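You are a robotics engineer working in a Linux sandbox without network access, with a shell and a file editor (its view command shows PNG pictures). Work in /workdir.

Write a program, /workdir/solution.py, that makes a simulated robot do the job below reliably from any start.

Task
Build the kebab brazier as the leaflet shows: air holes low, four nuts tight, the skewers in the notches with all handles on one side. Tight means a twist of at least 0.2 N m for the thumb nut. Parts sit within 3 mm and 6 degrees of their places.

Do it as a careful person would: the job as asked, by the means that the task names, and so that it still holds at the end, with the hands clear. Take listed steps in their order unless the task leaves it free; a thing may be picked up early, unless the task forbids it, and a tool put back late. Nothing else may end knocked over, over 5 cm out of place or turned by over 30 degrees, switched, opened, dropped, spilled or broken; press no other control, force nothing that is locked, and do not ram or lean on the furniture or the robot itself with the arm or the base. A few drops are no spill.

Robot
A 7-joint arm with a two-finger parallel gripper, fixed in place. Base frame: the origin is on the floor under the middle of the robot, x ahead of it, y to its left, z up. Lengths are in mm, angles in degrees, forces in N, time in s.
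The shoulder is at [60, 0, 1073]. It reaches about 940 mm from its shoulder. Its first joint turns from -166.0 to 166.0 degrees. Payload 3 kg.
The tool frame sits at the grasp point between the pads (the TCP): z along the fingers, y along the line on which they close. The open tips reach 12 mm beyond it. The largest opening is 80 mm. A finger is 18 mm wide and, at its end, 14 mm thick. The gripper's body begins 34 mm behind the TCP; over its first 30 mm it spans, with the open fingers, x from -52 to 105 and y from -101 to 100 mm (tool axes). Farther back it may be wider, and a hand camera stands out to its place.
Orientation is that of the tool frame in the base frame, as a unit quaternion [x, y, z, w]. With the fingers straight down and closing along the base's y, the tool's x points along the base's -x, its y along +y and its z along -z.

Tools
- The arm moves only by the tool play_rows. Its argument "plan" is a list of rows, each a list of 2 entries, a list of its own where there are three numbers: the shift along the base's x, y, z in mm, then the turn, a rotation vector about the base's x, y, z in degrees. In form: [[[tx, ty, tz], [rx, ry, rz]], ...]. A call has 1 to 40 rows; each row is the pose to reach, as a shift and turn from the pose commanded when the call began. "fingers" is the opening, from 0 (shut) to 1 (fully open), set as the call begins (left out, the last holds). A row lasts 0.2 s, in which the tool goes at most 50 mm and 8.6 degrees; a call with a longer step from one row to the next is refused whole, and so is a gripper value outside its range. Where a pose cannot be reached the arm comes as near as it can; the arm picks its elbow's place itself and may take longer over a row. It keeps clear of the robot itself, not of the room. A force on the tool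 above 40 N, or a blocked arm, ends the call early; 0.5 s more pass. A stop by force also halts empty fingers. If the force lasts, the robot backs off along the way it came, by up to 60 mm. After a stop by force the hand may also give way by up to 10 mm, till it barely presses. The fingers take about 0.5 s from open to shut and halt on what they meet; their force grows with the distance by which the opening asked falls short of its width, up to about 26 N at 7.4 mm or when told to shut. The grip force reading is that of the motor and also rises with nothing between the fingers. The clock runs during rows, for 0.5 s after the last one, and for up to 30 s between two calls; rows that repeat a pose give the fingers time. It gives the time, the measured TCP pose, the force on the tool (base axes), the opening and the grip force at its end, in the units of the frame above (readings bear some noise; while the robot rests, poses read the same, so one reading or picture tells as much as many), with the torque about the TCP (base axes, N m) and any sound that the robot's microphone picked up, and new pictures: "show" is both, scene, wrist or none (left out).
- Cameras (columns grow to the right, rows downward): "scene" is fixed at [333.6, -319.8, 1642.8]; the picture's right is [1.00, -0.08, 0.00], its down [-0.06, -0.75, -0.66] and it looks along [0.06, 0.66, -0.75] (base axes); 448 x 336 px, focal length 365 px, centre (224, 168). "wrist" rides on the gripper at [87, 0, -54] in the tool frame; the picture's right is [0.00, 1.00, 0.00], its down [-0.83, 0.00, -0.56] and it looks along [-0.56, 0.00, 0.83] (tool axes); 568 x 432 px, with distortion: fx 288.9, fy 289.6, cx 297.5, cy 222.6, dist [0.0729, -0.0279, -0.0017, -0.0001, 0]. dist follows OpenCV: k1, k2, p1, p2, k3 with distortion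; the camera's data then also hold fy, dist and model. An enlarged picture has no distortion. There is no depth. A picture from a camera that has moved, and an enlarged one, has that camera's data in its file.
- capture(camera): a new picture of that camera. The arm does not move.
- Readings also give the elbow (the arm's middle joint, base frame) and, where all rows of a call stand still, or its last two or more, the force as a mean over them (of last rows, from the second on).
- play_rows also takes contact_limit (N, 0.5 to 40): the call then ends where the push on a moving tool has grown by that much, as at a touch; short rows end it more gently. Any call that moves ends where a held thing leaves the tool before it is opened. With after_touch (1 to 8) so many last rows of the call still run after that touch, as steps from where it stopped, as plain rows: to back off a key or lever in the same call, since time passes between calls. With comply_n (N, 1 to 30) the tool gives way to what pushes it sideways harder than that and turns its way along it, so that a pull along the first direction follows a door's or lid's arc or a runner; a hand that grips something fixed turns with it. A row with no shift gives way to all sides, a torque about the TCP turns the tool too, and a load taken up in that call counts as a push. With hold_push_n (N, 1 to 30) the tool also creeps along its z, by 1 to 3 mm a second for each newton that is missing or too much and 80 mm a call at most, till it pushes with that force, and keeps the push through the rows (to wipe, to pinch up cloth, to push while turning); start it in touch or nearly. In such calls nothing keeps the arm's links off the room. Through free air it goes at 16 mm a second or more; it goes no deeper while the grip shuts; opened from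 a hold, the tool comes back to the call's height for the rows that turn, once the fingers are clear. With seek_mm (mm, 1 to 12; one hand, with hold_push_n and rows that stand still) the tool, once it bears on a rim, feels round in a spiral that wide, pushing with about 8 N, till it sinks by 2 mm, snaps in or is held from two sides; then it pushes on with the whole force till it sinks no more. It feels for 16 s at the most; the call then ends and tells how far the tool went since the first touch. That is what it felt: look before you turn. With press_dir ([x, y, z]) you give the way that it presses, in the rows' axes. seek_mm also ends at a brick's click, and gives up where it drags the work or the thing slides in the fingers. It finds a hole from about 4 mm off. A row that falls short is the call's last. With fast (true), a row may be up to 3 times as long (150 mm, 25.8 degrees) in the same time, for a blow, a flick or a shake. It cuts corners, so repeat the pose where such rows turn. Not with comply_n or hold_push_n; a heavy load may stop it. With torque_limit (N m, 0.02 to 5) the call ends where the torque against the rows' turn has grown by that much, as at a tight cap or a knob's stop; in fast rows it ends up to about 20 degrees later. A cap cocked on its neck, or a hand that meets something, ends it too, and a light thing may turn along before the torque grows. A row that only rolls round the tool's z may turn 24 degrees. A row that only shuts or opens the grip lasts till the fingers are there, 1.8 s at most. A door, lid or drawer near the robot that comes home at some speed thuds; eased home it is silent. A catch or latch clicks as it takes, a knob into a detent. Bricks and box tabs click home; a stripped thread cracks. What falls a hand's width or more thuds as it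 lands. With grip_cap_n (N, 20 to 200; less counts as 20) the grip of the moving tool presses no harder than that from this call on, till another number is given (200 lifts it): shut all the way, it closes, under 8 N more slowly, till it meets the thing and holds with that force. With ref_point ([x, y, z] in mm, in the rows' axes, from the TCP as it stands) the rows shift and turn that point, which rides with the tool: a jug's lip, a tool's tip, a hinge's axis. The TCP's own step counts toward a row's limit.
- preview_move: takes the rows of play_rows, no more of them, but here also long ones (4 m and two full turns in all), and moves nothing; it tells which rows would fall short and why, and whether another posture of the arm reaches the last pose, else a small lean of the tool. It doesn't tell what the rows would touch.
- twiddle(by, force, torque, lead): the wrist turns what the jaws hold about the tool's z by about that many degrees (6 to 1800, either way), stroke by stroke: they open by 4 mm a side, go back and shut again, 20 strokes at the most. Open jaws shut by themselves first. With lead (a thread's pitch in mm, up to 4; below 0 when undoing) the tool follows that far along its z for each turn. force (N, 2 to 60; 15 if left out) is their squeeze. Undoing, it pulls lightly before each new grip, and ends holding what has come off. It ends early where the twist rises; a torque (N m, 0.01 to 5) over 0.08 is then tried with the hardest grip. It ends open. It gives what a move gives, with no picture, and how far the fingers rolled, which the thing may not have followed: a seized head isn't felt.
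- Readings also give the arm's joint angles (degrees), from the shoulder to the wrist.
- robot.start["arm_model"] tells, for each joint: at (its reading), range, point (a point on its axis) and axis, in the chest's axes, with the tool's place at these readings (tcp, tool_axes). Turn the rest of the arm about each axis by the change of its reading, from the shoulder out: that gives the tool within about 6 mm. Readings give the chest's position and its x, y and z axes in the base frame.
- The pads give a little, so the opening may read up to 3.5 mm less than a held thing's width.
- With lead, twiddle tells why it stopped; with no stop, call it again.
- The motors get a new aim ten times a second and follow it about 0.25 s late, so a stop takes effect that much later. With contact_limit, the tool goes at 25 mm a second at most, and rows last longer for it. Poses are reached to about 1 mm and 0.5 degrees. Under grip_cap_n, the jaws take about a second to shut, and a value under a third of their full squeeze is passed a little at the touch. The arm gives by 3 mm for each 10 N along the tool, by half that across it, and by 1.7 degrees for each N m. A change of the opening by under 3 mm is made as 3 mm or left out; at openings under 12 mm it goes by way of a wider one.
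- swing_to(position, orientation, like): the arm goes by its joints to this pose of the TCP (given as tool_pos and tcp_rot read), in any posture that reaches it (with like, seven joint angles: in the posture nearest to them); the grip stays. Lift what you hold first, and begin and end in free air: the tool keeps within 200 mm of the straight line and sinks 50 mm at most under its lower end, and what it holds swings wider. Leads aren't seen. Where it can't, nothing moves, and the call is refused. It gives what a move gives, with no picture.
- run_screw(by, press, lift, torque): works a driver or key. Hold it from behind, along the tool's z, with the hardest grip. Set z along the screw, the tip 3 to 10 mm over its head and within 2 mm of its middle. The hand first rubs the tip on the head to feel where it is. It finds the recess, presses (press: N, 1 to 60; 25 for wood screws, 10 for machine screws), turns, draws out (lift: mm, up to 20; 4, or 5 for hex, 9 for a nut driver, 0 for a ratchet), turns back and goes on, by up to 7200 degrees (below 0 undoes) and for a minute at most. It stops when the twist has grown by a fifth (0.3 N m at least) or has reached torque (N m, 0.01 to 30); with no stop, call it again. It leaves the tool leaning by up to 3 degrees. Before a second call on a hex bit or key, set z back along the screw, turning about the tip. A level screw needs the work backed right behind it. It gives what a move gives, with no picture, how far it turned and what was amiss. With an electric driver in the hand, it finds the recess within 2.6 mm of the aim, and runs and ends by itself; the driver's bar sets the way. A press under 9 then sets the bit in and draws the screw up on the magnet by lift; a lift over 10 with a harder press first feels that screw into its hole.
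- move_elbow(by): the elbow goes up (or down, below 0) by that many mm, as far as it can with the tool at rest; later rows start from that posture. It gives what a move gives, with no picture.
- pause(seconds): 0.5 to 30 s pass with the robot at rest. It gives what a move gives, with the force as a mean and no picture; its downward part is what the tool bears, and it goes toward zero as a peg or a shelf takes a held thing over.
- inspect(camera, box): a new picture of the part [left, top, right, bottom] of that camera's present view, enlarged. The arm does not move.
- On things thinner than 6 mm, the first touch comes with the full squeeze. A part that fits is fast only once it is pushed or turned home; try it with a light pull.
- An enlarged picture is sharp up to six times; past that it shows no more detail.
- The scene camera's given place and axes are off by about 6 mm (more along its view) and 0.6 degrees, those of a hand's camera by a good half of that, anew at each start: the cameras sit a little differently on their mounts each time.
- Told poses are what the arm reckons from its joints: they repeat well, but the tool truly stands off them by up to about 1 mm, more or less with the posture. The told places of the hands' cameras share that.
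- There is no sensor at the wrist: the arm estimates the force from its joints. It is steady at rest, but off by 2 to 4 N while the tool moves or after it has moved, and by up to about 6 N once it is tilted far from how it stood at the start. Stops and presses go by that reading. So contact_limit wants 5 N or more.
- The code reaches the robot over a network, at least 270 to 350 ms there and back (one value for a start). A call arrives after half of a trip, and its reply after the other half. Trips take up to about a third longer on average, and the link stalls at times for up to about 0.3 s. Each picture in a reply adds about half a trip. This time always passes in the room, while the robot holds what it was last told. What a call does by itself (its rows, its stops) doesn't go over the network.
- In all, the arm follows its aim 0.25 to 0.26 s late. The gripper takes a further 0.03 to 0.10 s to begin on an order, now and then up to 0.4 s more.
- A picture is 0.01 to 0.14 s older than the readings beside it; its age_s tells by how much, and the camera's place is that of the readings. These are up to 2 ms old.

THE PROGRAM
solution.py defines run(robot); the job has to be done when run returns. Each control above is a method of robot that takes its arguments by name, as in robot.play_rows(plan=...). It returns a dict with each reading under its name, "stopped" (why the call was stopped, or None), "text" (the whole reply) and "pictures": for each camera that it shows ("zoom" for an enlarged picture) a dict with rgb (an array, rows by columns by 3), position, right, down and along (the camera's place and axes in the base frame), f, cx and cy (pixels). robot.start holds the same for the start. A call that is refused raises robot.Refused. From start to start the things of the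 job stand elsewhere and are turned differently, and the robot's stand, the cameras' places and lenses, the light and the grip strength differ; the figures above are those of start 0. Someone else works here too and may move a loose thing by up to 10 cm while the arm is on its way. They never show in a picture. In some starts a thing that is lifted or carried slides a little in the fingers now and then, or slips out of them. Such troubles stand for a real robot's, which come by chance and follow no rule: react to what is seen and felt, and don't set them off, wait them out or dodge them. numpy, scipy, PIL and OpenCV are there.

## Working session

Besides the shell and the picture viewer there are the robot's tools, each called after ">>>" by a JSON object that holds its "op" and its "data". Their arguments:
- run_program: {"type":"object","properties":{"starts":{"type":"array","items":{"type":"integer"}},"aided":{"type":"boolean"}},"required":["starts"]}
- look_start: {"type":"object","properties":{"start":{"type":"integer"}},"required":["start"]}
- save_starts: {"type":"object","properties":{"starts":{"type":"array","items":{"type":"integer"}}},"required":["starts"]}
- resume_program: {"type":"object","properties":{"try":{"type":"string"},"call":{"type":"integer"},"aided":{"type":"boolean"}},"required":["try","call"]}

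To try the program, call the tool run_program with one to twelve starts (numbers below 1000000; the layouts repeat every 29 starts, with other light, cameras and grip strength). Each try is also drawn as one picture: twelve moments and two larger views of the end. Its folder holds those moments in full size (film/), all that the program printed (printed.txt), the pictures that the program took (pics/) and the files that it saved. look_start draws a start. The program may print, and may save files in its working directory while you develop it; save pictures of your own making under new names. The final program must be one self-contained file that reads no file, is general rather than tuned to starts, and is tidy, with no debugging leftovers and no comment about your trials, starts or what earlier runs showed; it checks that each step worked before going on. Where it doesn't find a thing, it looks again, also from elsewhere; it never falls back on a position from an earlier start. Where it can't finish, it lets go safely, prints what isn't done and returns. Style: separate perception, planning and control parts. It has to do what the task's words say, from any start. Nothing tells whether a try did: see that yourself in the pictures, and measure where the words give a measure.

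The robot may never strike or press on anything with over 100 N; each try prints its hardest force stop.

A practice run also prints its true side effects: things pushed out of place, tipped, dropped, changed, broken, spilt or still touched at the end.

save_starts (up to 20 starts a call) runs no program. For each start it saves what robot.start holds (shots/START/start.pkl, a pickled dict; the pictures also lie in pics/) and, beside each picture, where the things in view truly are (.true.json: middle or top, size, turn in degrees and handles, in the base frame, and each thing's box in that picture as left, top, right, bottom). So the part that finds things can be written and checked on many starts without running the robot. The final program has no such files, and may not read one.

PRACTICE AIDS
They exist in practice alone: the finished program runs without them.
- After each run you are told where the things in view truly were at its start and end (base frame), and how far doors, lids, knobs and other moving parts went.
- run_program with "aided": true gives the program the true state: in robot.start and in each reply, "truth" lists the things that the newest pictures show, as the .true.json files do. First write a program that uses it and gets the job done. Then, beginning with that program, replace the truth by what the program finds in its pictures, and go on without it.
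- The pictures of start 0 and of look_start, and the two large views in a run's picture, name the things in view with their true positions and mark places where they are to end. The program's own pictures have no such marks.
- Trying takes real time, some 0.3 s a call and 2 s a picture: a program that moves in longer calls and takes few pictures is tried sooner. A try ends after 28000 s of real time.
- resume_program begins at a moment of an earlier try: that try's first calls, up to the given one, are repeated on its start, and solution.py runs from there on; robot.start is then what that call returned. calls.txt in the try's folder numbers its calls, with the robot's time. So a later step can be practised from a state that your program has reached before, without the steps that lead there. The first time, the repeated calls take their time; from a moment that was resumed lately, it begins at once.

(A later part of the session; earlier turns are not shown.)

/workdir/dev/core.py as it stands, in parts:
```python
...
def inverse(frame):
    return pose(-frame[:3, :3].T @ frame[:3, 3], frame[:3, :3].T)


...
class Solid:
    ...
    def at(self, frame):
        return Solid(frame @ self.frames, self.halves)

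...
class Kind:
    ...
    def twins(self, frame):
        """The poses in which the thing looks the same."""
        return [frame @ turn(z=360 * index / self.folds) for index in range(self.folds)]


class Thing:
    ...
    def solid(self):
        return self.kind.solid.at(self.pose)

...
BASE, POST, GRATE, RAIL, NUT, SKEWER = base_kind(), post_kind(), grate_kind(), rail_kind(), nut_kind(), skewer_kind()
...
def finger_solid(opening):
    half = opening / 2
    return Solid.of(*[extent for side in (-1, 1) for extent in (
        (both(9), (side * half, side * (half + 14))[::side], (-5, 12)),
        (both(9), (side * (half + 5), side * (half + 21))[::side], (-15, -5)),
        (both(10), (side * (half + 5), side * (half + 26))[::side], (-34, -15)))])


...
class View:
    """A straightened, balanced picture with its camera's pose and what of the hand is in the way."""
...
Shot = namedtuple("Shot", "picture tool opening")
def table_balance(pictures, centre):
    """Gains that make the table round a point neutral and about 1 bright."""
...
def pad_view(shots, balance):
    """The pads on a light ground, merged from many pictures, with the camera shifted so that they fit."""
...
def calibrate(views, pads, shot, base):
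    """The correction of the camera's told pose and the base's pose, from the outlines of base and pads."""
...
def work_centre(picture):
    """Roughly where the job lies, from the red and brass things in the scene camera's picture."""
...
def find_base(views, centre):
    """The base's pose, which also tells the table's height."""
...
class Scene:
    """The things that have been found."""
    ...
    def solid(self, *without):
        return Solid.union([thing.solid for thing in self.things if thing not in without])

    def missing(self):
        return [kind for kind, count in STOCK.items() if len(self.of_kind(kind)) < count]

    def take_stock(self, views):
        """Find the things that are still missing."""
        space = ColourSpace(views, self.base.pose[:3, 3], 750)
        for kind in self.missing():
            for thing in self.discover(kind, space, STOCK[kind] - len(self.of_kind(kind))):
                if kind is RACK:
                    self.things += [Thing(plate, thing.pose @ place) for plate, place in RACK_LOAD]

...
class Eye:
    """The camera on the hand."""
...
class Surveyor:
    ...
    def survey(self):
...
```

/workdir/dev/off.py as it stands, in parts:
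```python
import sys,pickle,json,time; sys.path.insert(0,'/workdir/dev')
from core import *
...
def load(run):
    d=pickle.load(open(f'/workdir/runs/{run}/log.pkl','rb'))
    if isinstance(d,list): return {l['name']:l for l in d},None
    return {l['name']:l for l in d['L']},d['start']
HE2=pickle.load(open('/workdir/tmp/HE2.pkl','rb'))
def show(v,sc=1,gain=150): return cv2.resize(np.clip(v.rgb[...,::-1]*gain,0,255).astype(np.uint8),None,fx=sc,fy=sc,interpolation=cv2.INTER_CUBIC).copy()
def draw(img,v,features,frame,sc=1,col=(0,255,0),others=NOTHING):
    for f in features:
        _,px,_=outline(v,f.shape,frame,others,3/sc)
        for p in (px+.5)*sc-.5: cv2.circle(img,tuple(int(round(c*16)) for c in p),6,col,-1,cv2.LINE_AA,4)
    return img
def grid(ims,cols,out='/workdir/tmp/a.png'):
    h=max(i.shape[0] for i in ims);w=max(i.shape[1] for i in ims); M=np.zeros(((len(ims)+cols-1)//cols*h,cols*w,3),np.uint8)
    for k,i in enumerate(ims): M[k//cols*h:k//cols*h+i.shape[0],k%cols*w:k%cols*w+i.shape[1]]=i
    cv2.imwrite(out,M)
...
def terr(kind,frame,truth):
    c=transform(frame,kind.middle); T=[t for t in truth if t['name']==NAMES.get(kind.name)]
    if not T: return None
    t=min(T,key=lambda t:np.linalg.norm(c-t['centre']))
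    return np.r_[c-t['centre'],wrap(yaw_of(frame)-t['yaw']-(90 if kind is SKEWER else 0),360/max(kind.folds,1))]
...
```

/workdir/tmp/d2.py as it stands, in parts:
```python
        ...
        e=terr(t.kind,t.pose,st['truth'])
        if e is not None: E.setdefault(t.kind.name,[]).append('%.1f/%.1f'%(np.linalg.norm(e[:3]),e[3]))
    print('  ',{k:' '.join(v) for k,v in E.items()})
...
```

>>> {"op": "run_program", "data": {"starts": [0,1,2,3,4,5,6,7,8,9], "aided": true}}

```text
start 0: the program ran to its end; ended at 60 s after 39 calls; force stops 0; side effects: none; picture: runs/018_start0/film.png
truly, at the start (base frame, mm): corner post middle [287.0, 336.0, 771.0], turned -158.0 degrees; corner post middle [423.0, 654.0, 771.0], turned -127.0 degrees; corner post middle [183.0, 349.0, 771.0], turned -143.0 degrees; corner post middle [464.0, 529.0, 771.0], turned 22.0 degrees; long plate middle [212.0, 778.0, 775.0], turned -50.0 degrees; short plate middle [139.0, 800.0, 775.0], turned -50.0 degrees; notched rail middle [4.0, 521.0, 749.0], turned -48.0 degrees; long plate middle [244.0, 805.0, 775.0], turned -50.0 degrees; short plate middle [222.0, 702.0, 775.0], turned -50.0 degrees; notched rail middle [51.0, 549.0, 749.0], turned -47.0 degrees; coal grate middle [103.0, 623.0, 766.0], turned -36.0 degrees; short skewer middle [498.0, 275.0, 764.0], turned -46.0 degrees; short skewer middle [696.0, 111.0, 746.0], turned -28.0 degrees; short skewer middle [592.0, 257.0, 764.0], turned -47.0 degrees; short skewer middle [623.0, 225.0, 764.0], turned -47.0 degrees; short skewer middle [653.0, 193.0, 764.0], turned -47.0 degrees
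truly, at the end (base frame, mm): corner post middle [287.0, 336.0, 771.0], turned -158.0 degrees; corner post middle [423.0, 654.0, 771.0], turned -127.0 degrees; corner post middle [183.0, 349.0, 771.0], turned -143.0 degrees; corner post middle [464.0, 529.0, 771.0], turned 22.0 degrees; long plate middle [212.0, 778.0, 775.0], turned -50.0 degrees; short plate middle [139.0, 800.0, 775.0], turned -50.0 degrees; notched rail middle [4.0, 521.0, 749.0], turned -48.0 degrees; long plate middle [244.0, 805.0, 775.0], turned -50.0 degrees; short plate middle [222.0, 702.0, 775.0], turned -50.0 degrees; notched rail middle [51.0, 549.0, 749.0], turned -47.0 degrees; coal grate middle [103.0, 623.0, 766.0], turned -36.0 degrees; short skewer middle [498.0, 275.0, 764.0], turned -46.0 degrees; short skewer middle [696.0, 111.0, 746.0], turned -28.0 degrees; short skewer middle [592.0, 257.0, 764.0], turned -47.0 degrees; short skewer middle [623.0, 225.0, 764.0], turned -47.0 degrees; short skewer middle [653.0, 193.0, 764.0], turned -47.0 degrees
missing [] 13

start 1: the program ran to its end; ended at 61 s after 39 calls; force stops 0; side effects: none; picture: runs/018_start1/film.png
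truly, at the start (base frame, mm): corner post middle [562.0, 615.0, 771.0], turned -60.0 degrees; corner post middle [580.0, 106.0, 771.0], turned 66.0 degrees; corner post middle [512.0, 313.0, 771.0], turned -76.0 degrees; corner post middle [300.0, 449.0, 771.0], turned 48.0 degrees; long plate middle [394.0, 706.0, 775.0], turned -37.0 degrees; short plate middle [317.0, 710.0, 775.0], turned -37.0 degrees; notched rail middle [166.0, 485.0, 749.0], turned -47.0 degrees; long plate middle [419.0, 739.0, 775.0], turned -37.0 degrees; short plate middle [420.0, 634.0, 775.0], turned -37.0 degrees; notched rail middle [165.0, 557.0, 749.0], turned -46.0 degrees; coal grate middle [279.0, 588.0, 766.0], turned -52.0 degrees; short skewer middle [701.0, 279.0, 766.0], turned -37.0 degrees; short skewer middle [772.0, 278.0, 764.0], turned -36.0 degrees; short skewer middle [808.0, 252.0, 764.0], turned -36.0 degrees; short skewer middle [887.0, 101.0, 746.0], turned -56.0 degrees; short skewer middle [879.0, 200.0, 764.0], turned -36.0 degrees
truly, at the end (base frame, mm): corner post middle [562.0, 615.0, 771.0], turned -60.0 degrees; corner post middle [580.0, 106.0, 771.0], turned 66.0 degrees; corner post middle [512.0, 313.0, 771.0], turned -76.0 degrees; corner post middle [300.0, 449.0, 771.0], turned 48.0 degrees; long plate middle [394.0, 706.0, 775.0], turned -37.0 degrees; short plate middle [317.0, 710.0, 775.0], turned -37.0 degrees; notched rail middle [166.0, 485.0, 749.0], turned -47.0 degrees; long plate middle [419.0, 739.0, 775.0], turned -37.0 degrees; short plate middle [420.0, 634.0, 775.0], turned -37.0 degrees; notched rail middle [165.0, 557.0, 749.0], turned -46.0 degrees; coal grate middle [279.0, 588.0, 766.0], turned -52.0 degrees; short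 skewer middle [701.0, 279.0, 766.0], turned -37.0 degrees; short skewer middle [772.0, 278.0, 764.0], turned -36.0 degrees; short skewer middle [808.0, 252.0, 764.0], turned -36.0 degrees; short skewer middle [887.0, 101.0, 746.0], turned -56.0 degrees; short skewer middle [879.0, 200.0, 764.0], turned -36.0 degrees
missing [] 13

start 2: the program ran to its end; ended at 59 s after 39 calls; force stops 0; side effects: none; picture: runs/018_start2/film.png
truly, at the start (base frame, mm): corner post middle [446.0, 274.0, 771.0], turned -31.0 degrees; corner post middle [420.0, 315.0, 771.0], turned 107.0 degrees; corner post middle [413.0, 217.0, 771.0], turned -41.0 degrees; corner post middle [339.0, 395.0, 771.0], turned 25.0 degrees; long plate middle [340.0, 664.0, 775.0], turned -43.0 degrees; short plate middle [264.0, 677.0, 775.0], turned -43.0 degrees; notched rail middle [129.0, 460.0, 749.0], turned -53.0 degrees; long plate middle [368.0, 694.0, 775.0], turned -43.0 degrees; short plate middle [357.0, 589.0, 775.0], turned -43.0 degrees; notched rail middle [177.0, 498.0, 749.0], turned -45.0 degrees; coal grate middle [276.0, 541.0, 766.0], turned -52.0 degrees; short skewer middle [793.0, -17.0, 746.0], turned 126.0 degrees; short skewer middle [671.0, 216.0, 746.0], turned -20.0 degrees; short skewer middle [793.0, 204.0, 764.0], turned -50.0 degrees; short skewer middle [821.0, 170.0, 764.0], turned -50.0 degrees; short skewer middle [849.0, 136.0, 764.0], turned -50.0 degrees
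truly, at the end (base frame, mm): corner post middle [446.0, 274.0, 771.0], turned -31.0 degrees; corner post middle [420.0, 315.0, 771.0], turned 107.0 degrees; corner post middle [413.0, 217.0, 771.0], turned -41.0 degrees; corner post middle [339.0, 395.0, 771.0], turned 25.0 degrees; long plate middle [340.0, 664.0, 775.0], turned -43.0 degrees; short plate middle [264.0, 677.0, 775.0], turned -43.0 degrees; notched rail middle [129.0, 460.0, 749.0], turned -53.0 degrees; long plate middle [368.0, 694.0, 775.0], turned -43.0 degrees; short plate middle [357.0, 589.0, 775.0], turned -43.0 degrees; notched rail middle [177.0, 498.0, 749.0], turned -45.0 degrees; coal grate middle [276.0, 541.0, 766.0], turned -52.0 degrees; short skewer middle [671.0, 216.0, 746.0], turned -20.0 degrees; short skewer middle [793.0, 204.0, 764.0], turned -50.0 degrees; short skewer middle [821.0, 170.0, 764.0], turned -50.0 degrees; thumb nut middle [324.0, 306.0, 753.0], turned -56.0 degrees; thumb nut middle [592.0, 484.0, 753.0], turned -81.0 degrees
missing [] 13

start 3: the program ran to its end; ended at 60 s after 39 calls; force stops 0; side effects: none; picture: runs/018_start3/film.png
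truly, at the start (base frame, mm): corner post middle [105.0, 503.0, 771.0], turned 134.0 degrees; corner post middle [385.0, 354.0, 771.0], turned 38.0 degrees; corner post middle [531.0, 156.0, 771.0], turned -106.0 degrees; corner post middle [393.0, 430.0, 771.0], turned 93.0 degrees; long plate middle [359.0, 748.0, 775.0], turned -53.0 degrees; short plate middle [287.0, 773.0, 775.0], turned -53.0 degrees; notched rail middle [123.0, 553.0, 749.0], turned -42.0 degrees; long plate middle [392.0, 774.0, 775.0], turned -53.0 degrees; short plate middle [364.0, 672.0, 775.0], turned -53.0 degrees; notched rail middle [222.0, 529.0, 749.0], turned -49.0 degrees; coal grate middle [300.0, 612.0, 766.0], turned 131.0 degrees; short skewer middle [792.0, 83.0, 746.0], turned 124.0 degrees; short skewer middle [613.0, 294.0, 746.0], turned -34.0 degrees; short skewer middle [770.0, 316.0, 764.0], turned -53.0 degrees; short skewer middle [756.0, 198.0, 764.0], turned -45.0 degrees; short skewer middle [787.0, 167.0, 764.0], turned -45.0 degrees
truly, at the end (base frame, mm): corner post middle [105.0, 503.0, 771.0], turned 134.0 degrees; corner post middle [385.0, 354.0, 771.0], turned 38.0 degrees; corner post middle [531.0, 156.0, 771.0], turned -106.0 degrees; corner post middle [393.0, 430.0, 771.0], turned 93.0 degrees; long plate middle [359.0, 748.0, 775.0], turned -53.0 degrees; short plate middle [287.0, 773.0, 775.0], turned -53.0 degrees; notched rail middle [123.0, 553.0, 749.0], turned -42.0 degrees; long plate middle [392.0, 774.0, 775.0], turned -53.0 degrees; short plate middle [364.0, 672.0, 775.0], turned -53.0 degrees; notched rail middle [222.0, 529.0, 749.0], turned -49.0 degrees; coal grate middle [300.0, 612.0, 766.0], turned 131.0 degrees;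 short skewer middle [792.0, 83.0, 746.0], turned 124.0 degrees; short skewer middle [613.0, 294.0, 746.0], turned -34.0 degrees; short skewer middle [770.0, 316.0, 764.0], turned -53.0 degrees; short skewer middle [756.0, 198.0, 764.0], turned -45.0 degrees; short skewer middle [787.0, 167.0, 764.0], turned -45.0 degrees
missing [] 13

start 4: the program ran to its end; ended at 58 s after 39 calls; force stops 0; side effects: none; picture: runs/018_start4/film.png
truly, at the start (base frame, mm): corner post middle [493.0, 163.0, 771.0], turned -16.0 degrees; corner post middle [317.0, 389.0, 771.0], turned 57.0 degrees; corner post middle [406.0, 327.0, 771.0], turned 2.0 degrees; corner post middle [545.0, 532.0, 771.0], turned -85.0 degrees; long plate middle [352.0, 668.0, 775.0], turned -60.0 degrees; short plate middle [284.0, 702.0, 775.0], turned -60.0 degrees; notched rail middle [110.0, 457.0, 749.0], turned 134.0 degrees; long plate middle [389.0, 688.0, 775.0], turned -60.0 degrees; short plate middle [348.0, 591.0, 775.0], turned -60.0 degrees; notched rail middle [158.0, 496.0, 749.0], turned -53.0 degrees; coal grate middle [205.0, 578.0, 766.0], turned 136.0 degrees; short skewer middle [682.0, 280.0, 764.0], turned -30.0 degrees; short skewer middle [720.0, 258.0, 764.0], turned -30.0 degrees; short skewer middle [812.0, 58.0, 746.0], turned -47.0 degrees; short skewer middle [733.0, 144.0, 760.0], turned -47.0 degrees; short skewer middle [834.0, 191.0, 764.0], turned -30.0 degrees
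truly, at the end (base frame, mm): corner post middle [493.0, 163.0, 771.0], turned -16.0 degrees; corner post middle [317.0, 389.0, 771.0], turned 57.0 degrees; corner post middle [406.0, 327.0, 771.0], turned 2.0 degrees; corner post middle [545.0, 532.0, 771.0], turned -85.0 degrees; notched rail middle [110.0, 457.0, 749.0], turned 134.0 degrees; notched rail middle [158.0, 496.0, 749.0], turned -53.0 degrees; coal grate middle [205.0, 578.0, 766.0], turned 136.0 degrees; short skewer middle [682.0, 280.0, 764.0], turned -30.0 degrees; short skewer middle [720.0, 258.0, 764.0], turned -30.0 degrees; short skewer middle [812.0, 58.0, 746.0], turned -47.0 degrees; short skewer middle [733.0, 144.0, 760.0], turned -47.0 degrees; short skewer middle [834.0, 191.0, 764.0], turned -30.0 degrees; thumb nut middle [346.0, 453.0, 753.0], turned 58.0 degrees; thumb nut middle [613.0, 498.0, 753.0], turned -19.0 degrees; thumb nut middle [544.0, 122.0, 753.0], turned -142.0 degrees; thumb nut middle [546.0, 27.0, 753.0], turned -11.0 degrees
missing [] 13

start 5: the program ran to its end; ended at 60 s after 39 calls; force stops 0; side effects: none; picture: runs/018_start5/film.png
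truly, at the start (base frame, mm): corner post middle [319.0, 316.0, 771.0], turned 151.0 degrees; corner post middle [497.0, 580.0, 771.0], turned 99.0 degrees; corner post middle [585.0, 288.0, 771.0], turned 129.0 degrees; corner post middle [591.0, 483.0, 771.0], turned -68.0 degrees; long plate middle [309.0, 712.0, 775.0], turned -59.0 degrees; short plate middle [240.0, 745.0, 775.0], turned -59.0 degrees; notched rail middle [90.0, 496.0, 749.0], turned -44.0 degrees; long plate middle [345.0, 733.0, 775.0], turned -59.0 degrees; short plate middle [306.0, 635.0, 775.0], turned -59.0 degrees; notched rail middle [177.0, 480.0, 749.0], turned -45.0 degrees; coal grate middle [191.0, 629.0, 766.0], turned -46.0 degrees; short skewer middle [664.0, 264.0, 764.0], turned -34.0 degrees; short skewer middle [513.0, 72.0, 746.0], turned -149.0 degrees; short skewer middle [738.0, 259.0, 764.0], turned 130.0 degrees; short skewer middle [773.0, 190.0, 764.0], turned -34.0 degrees; short skewer middle [855.0, 133.0, 746.0], turned 116.0 degrees
truly, at the end (base frame, mm): corner post middle [319.0, 316.0, 771.0], turned 151.0 degrees; corner post middle [497.0, 580.0, 771.0], turned 99.0 degrees; corner post middle [585.0, 288.0, 771.0], turned 129.0 degrees; corner post middle [591.0, 483.0, 771.0], turned -68.0 degrees; long plate middle [309.0, 712.0, 775.0], turned -59.0 degrees; short plate middle [240.0, 745.0, 775.0], turned -59.0 degrees; notched rail middle [90.0, 496.0, 749.0], turned -44.0 degrees; long plate middle [345.0, 733.0, 775.0], turned -59.0 degrees; short plate middle [306.0, 635.0, 775.0], turned -59.0 degrees; notched rail middle [177.0, 480.0, 749.0], turned -45.0 degrees; coal grate middle [191.0, 629.0, 766.0], turned -46.0 degrees; short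 skewer middle [664.0, 264.0, 764.0], turned -34.0 degrees; short skewer middle [513.0, 72.0, 746.0], turned -149.0 degrees; short skewer middle [738.0, 259.0, 764.0], turned 130.0 degrees; short skewer middle [773.0, 190.0, 764.0], turned -34.0 degrees; short skewer middle [855.0, 133.0, 746.0], turned 116.0 degrees
missing [] 13

start 6: the program ran to its end; ended at 62 s after 39 calls; force stops 0; side effects: none; picture: runs/018_start6/film.png
truly, at the start (base frame, mm): corner post middle [582.0, 588.0, 771.0], turned 54.0 degrees; corner post middle [222.0, 389.0, 771.0], turned -36.0 degrees; corner post middle [641.0, 504.0, 771.0], turned -119.0 degrees; corner post middle [672.0, 453.0, 771.0], turned 128.0 degrees; long plate middle [414.0, 648.0, 775.0], turned -45.0 degrees; short plate middle [339.0, 664.0, 775.0], turned -45.0 degrees; notched rail middle [216.0, 449.0, 749.0], turned -45.0 degrees; long plate middle [443.0, 677.0, 775.0], turned -45.0 degrees; short plate middle [429.0, 573.0, 775.0], turned -45.0 degrees; notched rail middle [296.0, 432.0, 749.0], turned -47.0 degrees; coal grate middle [314.0, 550.0, 766.0], turned 130.0 degrees; short skewer middle [723.0, 198.0, 764.0], turned -42.0 degrees; short skewer middle [696.0, 241.0, 746.0], turned -40.0 degrees; short skewer middle [789.0, 140.0, 764.0], turned -42.0 degrees; short skewer middle [821.0, 111.0, 764.0], turned -42.0 degrees; short skewer middle [872.0, 12.0, 746.0], turned 144.0 degrees
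truly, at the end (base frame, mm): corner post middle [582.0, 588.0, 771.0], turned 54.0 degrees; corner post middle [222.0, 389.0, 771.0], turned -36.0 degrees; corner post middle [641.0, 504.0, 771.0], turned -119.0 degrees; corner post middle [672.0, 453.0, 771.0], turned 128.0 degrees; long plate middle [414.0, 648.0, 775.0], turned -45.0 degrees; short plate middle [339.0, 664.0, 775.0], turned -45.0 degrees; notched rail middle [216.0, 449.0, 749.0], turned -45.0 degrees; long plate middle [443.0, 677.0, 775.0], turned -45.0 degrees; short plate middle [429.0, 573.0, 775.0], turned -45.0 degrees; notched rail middle [296.0, 432.0, 749.0], turned -47.0 degrees; coal grate middle [314.0, 550.0, 766.0], turned 130.0 degrees; short skewer middle [723.0, 198.0, 764.0], turned -42.0 degrees; short skewer middle [696.0, 241.0, 746.0], turned -40.0 degrees; short skewer middle [789.0, 140.0, 764.0], turned -42.0 degrees; short skewer middle [821.0, 111.0, 764.0], turned -42.0 degrees; short skewer middle [872.0, 12.0, 746.0], turned 144.0 degrees
missing [] 13

start 7: the program ran to its end; ended at 59 s after 39 calls; force stops 0; side effects: none; picture: runs/018_start7/film.png
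truly, at the start (base frame, mm): corner post middle [122.0, 743.0, 771.0], turned -62.0 degrees; corner post middle [444.0, 221.0, 771.0], turned 30.0 degrees; corner post middle [409.0, 351.0, 771.0], turned -118.0 degrees; corner post middle [490.0, 254.0, 771.0], turned 102.0 degrees; long plate middle [371.0, 701.0, 775.0], turned -55.0 degrees; short plate middle [300.0, 729.0, 775.0], turned -55.0 degrees; notched rail middle [102.0, 535.0, 749.0], turned 138.0 degrees; long plate middle [405.0, 725.0, 775.0], turned -55.0 degrees; short plate middle [374.0, 625.0, 775.0], turned -55.0 degrees; notched rail middle [164.0, 565.0, 749.0], turned -49.0 degrees; coal grate middle [253.0, 611.0, 766.0], turned -42.0 degrees; short skewer middle [719.0, 312.0, 764.0], turned -52.0 degrees; short skewer middle [865.0, 128.0, 746.0], turned -41.0 degrees; short skewer middle [774.0, 243.0, 764.0], turned -52.0 degrees; short skewer middle [803.0, 308.0, 766.0], turned 127.0 degrees; short skewer middle [844.0, 221.0, 764.0], turned 122.0 degrees
truly, at the end (base frame, mm): corner post middle [122.0, 743.0, 771.0], turned -62.0 degrees; corner post middle [444.0, 221.0, 771.0], turned 30.0 degrees; corner post middle [409.0, 351.0, 771.0], turned -118.0 degrees; corner post middle [490.0, 254.0, 771.0], turned 102.0 degrees; long plate middle [371.0, 701.0, 775.0], turned -55.0 degrees; short plate middle [300.0, 729.0, 775.0], turned -55.0 degrees; notched rail middle [102.0, 535.0, 749.0], turned 138.0 degrees; long plate middle [405.0, 725.0, 775.0], turned -55.0 degrees; short plate middle [374.0, 625.0, 775.0], turned -55.0 degrees; notched rail middle [164.0, 565.0, 749.0], turned -49.0 degrees; coal grate middle [253.0, 611.0, 766.0], turned -42.0 degrees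; short skewer middle [719.0, 312.0, 764.0], turned -52.0 degrees; short skewer middle [865.0, 128.0, 746.0], turned -41.0 degrees; short skewer middle [774.0, 243.0, 764.0], turned -52.0 degrees; short skewer middle [803.0, 308.0, 766.0], turned 127.0 degrees; short skewer middle [844.0, 221.0, 764.0], turned 122.0 degrees
missing [] 13

start 8: the program ran to its end; ended at 59 s after 39 calls; force stops 0; side effects: none; picture: runs/018_start8/film.png
truly, at the start (base frame, mm): corner post middle [588.0, 608.0, 771.0], turned -98.0 degrees; corner post middle [412.0, 480.0, 771.0], turned 122.0 degrees; corner post middle [513.0, 343.0, 771.0], turned 117.0 degrees; corner post middle [679.0, 511.0, 771.0], turned 112.0 degrees; long plate middle [420.0, 691.0, 775.0], turned -43.0 degrees; short plate middle [345.0, 704.0, 775.0], turned -43.0 degrees; notched rail middle [180.0, 566.0, 749.0], turned -43.0 degrees; long plate middle [449.0, 721.0, 775.0], turned -43.0 degrees; short plate middle [438.0, 616.0, 775.0], turned -43.0 degrees; notched rail middle [258.0, 549.0, 749.0], turned -45.0 degrees; coal grate middle [315.0, 596.0, 766.0], turned -45.0 degrees; short skewer middle [746.0, 247.0, 764.0], turned -44.0 degrees; short skewer middle [778.0, 216.0, 764.0], turned -44.0 degrees; short skewer middle [612.0, 238.0, 746.0], turned -44.0 degrees; short skewer middle [827.0, 176.0, 764.0], turned -46.0 degrees; short skewer middle [872.0, 124.0, 764.0], turned -44.0 degrees
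truly, at the end (base frame, mm): corner post middle [588.0, 608.0, 771.0], turned -98.0 degrees; corner post middle [412.0, 480.0, 771.0], turned 122.0 degrees; corner post middle [513.0, 343.0, 771.0], turned 117.0 degrees; corner post middle [679.0, 511.0, 771.0], turned 112.0 degrees; long plate middle [420.0, 691.0, 775.0], turned -43.0 degrees; short plate middle [345.0, 704.0, 775.0], turned -43.0 degrees; notched rail middle [180.0, 566.0, 749.0], turned -43.0 degrees; long plate middle [449.0, 721.0, 775.0], turned -43.0 degrees; short plate middle [438.0, 616.0, 775.0], turned -43.0 degrees; notched rail middle [258.0, 549.0, 749.0], turned -45.0 degrees; coal grate middle [315.0, 596.0, 766.0], turned -45.0 degrees; short skewer middle [746.0, 247.0, 764.0], turned -44.0 degrees; short skewer middle [778.0, 216.0, 764.0], turned -44.0 degrees; short skewer middle [612.0, 238.0, 746.0], turned -44.0 degrees; short skewer middle [827.0, 176.0, 764.0], turned -46.0 degrees; short skewer middle [872.0, 124.0, 764.0], turned -44.0 degrees
missing [] 13

start 9: the program ran to its end; ended at 60 s after 39 calls; force stops 0; side effects: none; picture: runs/018_start9/film.png
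truly, at the start (base frame, mm): corner post middle [453.0, 311.0, 771.0], turned 141.0 degrees; corner post middle [604.0, 196.0, 771.0], turned -16.0 degrees; corner post middle [194.0, 417.0, 771.0], turned 29.0 degrees; corner post middle [454.0, 238.0, 771.0], turned 54.0 degrees; long plate middle [419.0, 681.0, 775.0], turned -37.0 degrees; short plate middle [342.0, 686.0, 775.0], turned -37.0 degrees; notched rail middle [220.0, 454.0, 749.0], turned -46.0 degrees; long plate middle [444.0, 715.0, 775.0], turned -37.0 degrees; short plate middle [445.0, 609.0, 775.0], turned -37.0 degrees; notched rail middle [243.0, 527.0, 749.0], turned -38.0 degrees; coal grate middle [321.0, 583.0, 766.0], turned -47.0 degrees; short skewer middle [739.0, 236.0, 764.0], turned -44.0 degrees; short skewer middle [770.0, 206.0, 764.0], turned -44.0 degrees; short skewer middle [802.0, 175.0, 764.0], turned -44.0 degrees; short skewer middle [834.0, 144.0, 764.0], turned -44.0 degrees; short skewer middle [909.0, 83.0, 746.0], turned 139.0 degrees
truly, at the end (base frame, mm): corner post middle [453.0, 311.0, 771.0], turned 141.0 degrees; corner post middle [604.0, 196.0, 771.0], turned -16.0 degrees; corner post middle [194.0, 417.0, 771.0], turned 29.0 degrees; corner post middle [454.0, 238.0, 771.0], turned 54.0 degrees; long plate middle [419.0, 681.0, 775.0], turned -37.0 degrees; short plate middle [342.0, 686.0, 775.0], turned -37.0 degrees; notched rail middle [220.0, 454.0, 749.0], turned -46.0 degrees; long plate middle [444.0, 715.0, 775.0], turned -37.0 degrees; short plate middle [445.0, 609.0, 775.0], turned -37.0 degrees; notched rail middle [243.0, 527.0, 749.0], turned -38.0 degrees; coal grate middle [321.0, 583.0, 766.0], turned -47.0 degrees; short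 skewer middle [739.0, 236.0, 764.0], turned -44.0 degrees; short skewer middle [770.0, 206.0, 764.0], turned -44.0 degrees; short skewer middle [802.0, 175.0, 764.0], turned -44.0 degrees; short skewer middle [834.0, 144.0, 764.0], turned -44.0 degrees; short skewer middle [909.0, 83.0, 746.0], turned 139.0 degrees
missing [] 13
```

```bash
cd /workdir
cat >> dev/off.py <<'E'
def replay(run):
    d=pickle.load(open(f'/workdir/runs/{run}/survey.pkl','rb')); shots=[Shot(*s) for s in d['shots']]; st=d['start']
    c=work_centre(st['pictures']['scene']); bal=table_balance([x.picture for x in shots[:3]],c)
    pads=pad_view(shots[:3],bal); first=inverse(pads.told)@pads.pose
    V=lambda x,bal:View(x.picture,first,bal,finger_solid(x.opening).at(x.tool))
    b=find_base([V(x,bal) for x in shots[:3]],c); shots=shots[:13]
    bal=table_balance([x.picture for x in shots],b[:3,3]); vs=[V(x,bal) for x in shots]
    corr,B=calibrate(vs,pad_view(shots,bal),shots[0],b)
    return vs,corr,bal,max(BASE.twins(B),key=lambda t:t[:2,1]@B[:2,3]),st
E
cat > tmp/d5.py <<'E'
import sys; sys.path.insert(0,'/workdir/dev')
from off import *
import core
core.DEBUG=len(sys.argv)==2
for s in sys.argv[1:]:
    vs,corr,bal,B,st=replay(s if '_' in s else f'018_start{s}'); t0=time.time()
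    sc=Scene(B); sc.take_stock(vs); pickle.dump((corr,bal,B,[(t.kind.name,t.pose) for t in sc.things],st),open(f'/workdir/tmp/scene{s.split("start")[-1]}.pkl','wb'))
    E={}
    for t in sc.things:
        e=terr(t.kind,t.pose,st['truth'])
        if e is not None: E.setdefault(t.kind.name[:6],[]).append('%.1f/%.1f'%(np.linalg.norm(e[:3]),e[3]))
    print(s,'z %.1f'%B[2,3],'corr',(corr[:3,3]-HE2[int(s)][0][:3]) if s.isdigit() and int(s) in HE2 else '',[k.name for k in sc.missing()],'; '.join(k+' '+' '.join(v) for k,v in E.items()))
    if core.DEBUG:
        ims=[]
        for v in [vs[i] for i in(1,3,6,7,8,9)]:
            im=show(v)
            for t in sc.things: draw(im,v,t.kind.features,t.pose,others=sc.solid(t))
            ims.append(im)
        grid(ims,3)
E
python3 tmp/d5.py 0 1 2 3 4 > tmp/o1 & python3 tmp/d5.py 5 6 7 8 9 > tmp/o2; wait; cat tmp/o1 tmp/o2
```

```text
0 z 740.3 corr [0.48 0.78 0.49] [] grate 2.7/0.2; rail 1.2/-0.4 0.8/-0.4; long p 0.5/0.4 0.6/0.4; short  0.8/0.4 0.9/0.4; post 0.6/0.3 1.0/0.8 1.1/1.0 1.0/-1.1; skewer 2.5/0.7 2.9/0.6 2.5/0.5 2.4/-0.5 2.9/0.2
1 z 741.3 corr [-0.71 -0.8  -0.71] [] grate 2.5/-0.3; rail 1.9/0.0 1.5/0.4; long p 1.5/0.5 1.4/0.5; short  1.4/0.5 1.4/0.5; post 1.4/-0.1 1.6/1.1 1.6/2.6 1.6/-1.7; skewer 2.9/-0.1 2.0/0.3 1.7/-0.1 3.0/0.3 2.5/0.3
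2 z 741.1 corr [ 0.63 -0.27 -0.31] [] grate 1.1/-0.2; rail 1.3/0.3 1.1/-0.0; long p 1.6/-0.4 1.1/-0.4; short  1.2/-0.4 1.2/-0.4; post 1.5/0.1 1.5/-0.4 1.2/-0.1 1.8/-0.4; skewer 6.4/1.0 2.9/0.1 2.9/0.8 2.2/0.0 2.0/0.1
3 z 741.0 corr  [] grate 1.2/0.3; rail 1.4/-0.4 1.3/-0.3; long p 1.3/0.3 1.6/0.3; short  1.3/0.3 1.4/0.3; post 1.3/-0.4 1.4/0.1 1.4/0.2 1.2/1.2; skewer 2.2/-0.3 1.9/-0.1 1.6/-0.2 1.9/-0.2 1.8/0.0
4 z 740.9 corr  [] grate 2.7/-0.5; rail 1.7/0.1 1.3/-0.1; long p 1.8/-0.1 41.7/-0.1; short  84.2/-0.1 84.4/-0.1; post 0.9/-0.2 1.7/1.3 1.0/1.3 1.1/-1.1; skewer 1.9/-0.3 2.2/-0.3 2.2/-0.5 1.2/-0.3 2.3/0.2
5 z 740.3 corr [ 0.16 -0.68 -0.88] [] grate 0.8/-0.5; rail 1.0/0.3 1.1/-0.4; long p 0.5/0.0 0.4/0.0; short  0.4/0.0 0.3/0.0; post 0.8/0.3 0.6/-1.7 0.7/0.4 0.6/0.7; skewer 4.5/1.1 1.0/-0.1 1.2/0.1 1.5/-0.2 1.5/-0.2
6 z 741.4 corr  [] grate 2.6/0.2; rail 2.1/0.0 1.9/-0.0; long p 1.6/-0.4 1.9/-0.4; short  1.6/-0.4 1.7/-0.4; post 1.6/-0.4 1.4/0.5 1.7/-0.6 1.6/0.9; skewer 4.7/-0.4 1.8/0.4 2.3/0.0 0.7/0.4 0.9/0.4
7 z 741.0 corr [ 0.16 -0.85 -0.56] [] grate 1.5/0.1; rail 1.4/-0.1 1.3/-0.4; long p 1.5/0.4 1.5/0.4; short  1.5/0.4 1.8/0.4; post 1.1/0.6 1.2/-0.9 1.1/-0.5 1.2/1.1; skewer 1.1/-0.1 6.0/-1.6 1.2/0.4 1.0/0.5 0.8/0.3
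8 z 741.2 corr  [] grate 0.8/0.2; rail 2.3/-0.3 1.5/0.4; long p 3.7/-0.5 3.3/-0.5; short  3.0/-0.5 3.0/-0.5; post 1.6/-1.2 1.6/0.8 1.4/0.6 2.2/-0.4; skewer 5.2/0.3 2.9/0.2 1.4/-0.3 2.0/-0.3 1.5/0.3
9 z 740.7 corr  [] grate 1.6/0.4; rail 0.7/0.4 1.1/-0.2; long p 1.8/-0.1 2.3/-0.1; short  1.9/-0.1 1.9/-0.1; post 1.2/0.8 0.9/-0.1 1.1/-0.4 1.1/0.2; skewer 0.3/-0.2 0.6/-0.1 0.6/-0.1 3.8/0.5 0.4/-0.1
```

```bash
cd /workdir && ls src dev tmp | head -100 && wc -l src/*.py && cat src/00_head.py src/10_geometry.py src/15_colours.py
```

```text
dev:
build.py
core.py
core_old.py
lib0.py
meas.py
meas2.py
off.py
tail_e1.py
tail_e2.py
tail_e3.py
tail_e4.py
tail_e5.py
tail_e6.py
tail_e7.py
tail_s.py
tail_survey.py
tail_x.py

src:
00_head.py
10_geometry.py
15_colours.py
20_parts.py
30_camera.py
35_search.py
40_calibration.py
45_scene.py
50_kinematics.py
70_arm.py
75_survey.py

tmp:
HE.pkl
HE2.pkl
a.png
b.png
d1.py
d2.py
d3.py
d4.py
d5.py
e7.py
he0.npy
m1.py
m2.py
m3.py
m4.py
m5.py
m6.py
m7.py
mont.py
o1
o2
scene0.pkl
scene1.pkl
scene2.pkl
scene3.pkl
scene4.pkl
scene5.pkl
scene6.pkl
scene7.pkl
scene8.pkl
scene9.pkl
t1.py
t2.py
t3.py
t4.py
t5.py
t6.py
t7.py
v1.py
v2.py
v3.py
v4.py
   16 src/00_head.py
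  176 src/10_geometry.py
   58 src/15_colours.py
  152 src/20_parts.py
  205 src/30_camera.py
   85 src/35_search.py
   74 src/40_calibration.py
  122 src/45_scene.py
   67 src/50_kinematics.py
   74 src/70_arm.py
   71 src/75_survey.py
 1100 total
"""Builds the kebab brazier of the leaflet. Lengths are in mm, angles in degrees, forces in N."""

from collections import namedtuple
from itertools import product

import cv2
import numpy as np
from scipy.ndimage import gaussian_filter1d, minimum_filter1d
from scipy.spatial import cKDTree
from scipy.spatial.transform import Rotation

DEBUG = False


class Setback(Exception):
    """A step did not work out, and may be tried again."""
# ----------------------------------------------------------------------------
# Geometry: poses are 4 x 4 matrices, shapes are lists of convex vertex sets
# ----------------------------------------------------------------------------

UP = np.array([0.0, 0.0, 1.0])


def pose(position=(0, 0, 0), rotation=None):
    result = np.eye(4)
    result[:3, 3] = position
    if rotation is not None:
        result[:3, :3] = rotation
    return result


def shift(x=0.0, y=0.0, z=0.0):
    return pose((x, y, z))


def turn(x=0.0, y=0.0, z=0.0):
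    """The pose of a rotation vector in degrees."""
    return pose(rotation=cv2.Rodrigues(np.radians([x, y, z]))[0])


def level_pose(x, y, z, yaw):
    return shift(x, y, z) @ turn(z=yaw)


def nudge(step):
    """The pose of a six-vector: shift in mm, then rotation vector in degrees."""
    return shift(*step[:3]) @ turn(*step[3:6])


def inverse(frame):
    return pose(-frame[:3, :3].T @ frame[:3, 3], frame[:3, :3].T)


def transform(frame, points):
    return np.asarray(points, float) @ frame[:3, :3].T + frame[:3, 3]


def rotation_between(start, end):
    """Rotation vector in degrees, base axes, that takes one pose's axes to the other's."""
    return Rotation.from_matrix(end[:3, :3] @ start[:3, :3].T).as_rotvec(degrees=True)


def distance(first, second):
    return float(np.linalg.norm(first[:3, 3] - second[:3, 3]))


def angle(first, second):
    return float(np.linalg.norm(rotation_between(first, second)))


def blend(start, end, share):
    rotation = turn(*(rotation_between(start, end) * share))[:3, :3] @ start[:3, :3]
    return pose(start[:3, 3] + (end[:3, 3] - start[:3, 3]) * share, rotation)


def bearing(vector):
    return float(np.degrees(np.arctan2(vector[1], vector[0])))


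def yaw_of(frame):
    return bearing(frame[:3, 0])


def tilt_of(frame):
    return float(np.degrees(np.arccos(np.clip(frame[2, 2], -1, 1))))


def heading(degrees):
    return np.array([np.cos(np.radians(degrees)), np.sin(np.radians(degrees)), 0.0])


def wrap(degrees, period=360.0):
    return (degrees + period / 2) % period - period / 2


def unit(vector):
    return vector / (np.linalg.norm(vector, axis=-1, keepdims=True) + 1e-12)


def downward(position, yaw, pitch=0.0, roll=0.0):
    """Tool pose with the fingers down and the camera toward yaw; pitch raises the camera."""
    return level_pose(*position, yaw) @ turn(x=180) @ turn(x=roll) @ turn(y=pitch)


def box(xs, ys, zs):
    return np.array([(x, y, z) for x in xs for y in ys for z in zs], float)


def lathe(*rings, centre=(0, 0), sides=24):
    """A convex solid of revolution about z, from (radius, z) rings."""
    angles = np.arange(sides) * 2 * np.pi / sides
    return np.vstack([np.c_[centre[0] + radius * np.cos(angles), centre[1] + radius * np.sin(angles),
                            np.full(sides, z)] for radius, z in rings])


def placed(frame, shape):
    return [transform(frame, piece) for piece in shape]


def both(value):
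    return (-value, value)


def spaced(low, high, step):
    return np.linspace(low, high, int(np.ceil(abs(high - low) / step - 1e-6)) + 1)


def border(half_x, half_y, z, step):
    """Points round a rectangle."""
    return np.vstack([box(spaced(-half_x, half_x, step), both(half_y), [z]),
                      box(both(half_x), spaced(-half_y, half_y, step), [z])])


class Solid:
    """A union of boxes, for telling what touches and what hides a point."""

    def __init__(self, frames, halves):
        self.frames = np.reshape(frames, (-1, 4, 4))
        self.halves = np.reshape(halves, (-1, 3))

    @classmethod
    def of(cls, *extents):
        extents = np.array(extents, float)
        return cls([pose(extent.mean(1)) for extent in extents], np.ptp(extents, axis=2) / 2)

    @classmethod
    def union(cls, solids):
        solids = [cls([], []), *solids]
        return cls(np.vstack([solid.frames for solid in solids]), np.vstack([solid.halves for solid in solids]))

    def __add__(self, other):
        return Solid.union([self, other])

    def at(self, frame):
        return Solid(frame @ self.frames, self.halves)

    def grown(self, margin):
        return Solid(self.frames, np.maximum(self.halves + margin, 0))

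    def local(self, points):
        return (np.reshape(points, (1, -1, 3)) - self.frames[:, None, :3, 3]) @ self.frames[:, :3, :3]

    def corners(self):
        return [transform(frame, box(*map(both, half))) for frame, half in zip(self.frames, self.halves)]

    def skin(self, step):
        """Points all over the surface."""
        points = []
        for frame, half in zip(self.frames, self.halves):
            lines = [spaced(-size, size, step) for size in half]
            for axis in range(3):
                points.append(transform(frame, box(*lines[:axis], both(half[axis]), *lines[axis + 1:])))
        return np.unique(np.round(np.vstack(points), 2), axis=0)

    def gap(self, points):
        """The least distance to any of the points; below 0 if one lies inside."""
        beyond = np.abs(self.local(points)) - self.halves[:, None]
        gaps = np.linalg.norm(np.maximum(beyond, 0), axis=2) + np.minimum(beyond.max(2), 0)
        return float(gaps.min(initial=np.inf))

    def contains(self, points):
        return np.any(np.all(np.abs(self.local(points)) <= self.halves[:, None], axis=2), axis=0)

    def hides(self, eye, points, margin=0.0):
        start = self.local(eye)
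        way = self.local(points) - start + 1e-9
        reach = (self.halves[:, None] + margin) / np.abs(way)
        enter, leave = (-start / way - reach).max(2), (-start / way + reach).min(2)
        return np.any((enter < leave) & (enter < 1) & (leave > 0), axis=0)


NOTHING = Solid.union([])
# ----------------------------------------------------------------------------
# Colours, in pictures that are balanced to make the table a neutral 1
# ----------------------------------------------------------------------------

Colour = namedtuple("Colour", "likeness contrast")


def ramp(value, none, full):
    return np.clip((value - none) / (full - none), 0, 1)


def excess(rgb, first, second):
    return (rgb[..., first] - rgb[..., second]) / (rgb[..., first] + rgb[..., second] + 0.08)


def tinted(rgb, lowest, highest, strength):
    """Likeness to a warm colour whose hue (0 red, 90 yellow) lies in a range."""
    reddish, yellowish = excess(rgb, 0, 1), excess(rgb, 1, 2)
    hue = np.degrees(np.arctan2(yellowish, reddish))
    return (ramp(np.hypot(reddish, yellowish), 0.6 * strength, strength)
            * ramp(hue, lowest - 4, lowest + 4) * ramp(hue, highest + 4, highest - 4))


def logarithm(rgb):
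    return np.log(np.maximum(rgb, 0) + 0.05)


def darkness(rgb):
    return -logarithm(rgb.mean(-1)) / 1.4


def gleam(rgb):
    """Likeness to a thin line that is colder and lighter than both its sides."""
    return ramp(cv2.morphologyEx(excess(rgb, 2, 0) - 0.3 * darkness(rgb), cv2.MORPH_TOPHAT, np.ones((9, 9))), 0.03, 0.15)


def glinting(measure):
    """A measure with the pale highlights in it filled in."""
    disc = cv2.getStructuringElement(cv2.MORPH_ELLIPSE, (15, 15))

    def filled(rgb):
        plain = measure(rgb).astype(np.float32)
        return plain + ramp(rgb.mean(-1), 0.9, 1.1) * (cv2.morphologyEx(plain, cv2.MORPH_CLOSE, disc) - plain)

    return filled


BLACK = Colour(lambda rgb: ramp(rgb.mean(-1), 0.62, 0.45) * ramp(excess(rgb, 0, 2), 0.15, 0.05), darkness)
INK = Colour(lambda rgb: ramp(rgb.mean(-1), 0.75, 0.5), darkness)
RED = Colour(lambda rgb: tinted(rgb, -40, 30, 0.3), lambda rgb: 2 * excess(rgb, 0, 1))
BROWN = Colour(lambda rgb: tinted(rgb, 33, 60, 0.2), lambda rgb: 2.5 * excess(rgb, 0, 1) + 0.5 * darkness(rgb))
WOOD = Colour(lambda rgb: tinted(rgb, 50, 82, 0.22), lambda rgb: 1.8 * excess(rgb, 0, 2) + 0.3 * darkness(rgb))
BRASS = Colour(glinting(lambda rgb: tinted(rgb, 72, 100, 0.2)),
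               glinting(lambda rgb: 0.7 * np.tanh(4 * excess(rgb, 1, 2))))
STEEL = Colour(lambda rgb: ramp(excess(rgb, 2, 0), 0.02, 0.06) * ramp(rgb.mean(-1), 0.3, 0.45),
               lambda rgb: 2.5 * excess(rgb, 2, 0))
GLEAM = Colour(gleam, STEEL.contrast)
MIRROR = Colour(None, None)
```

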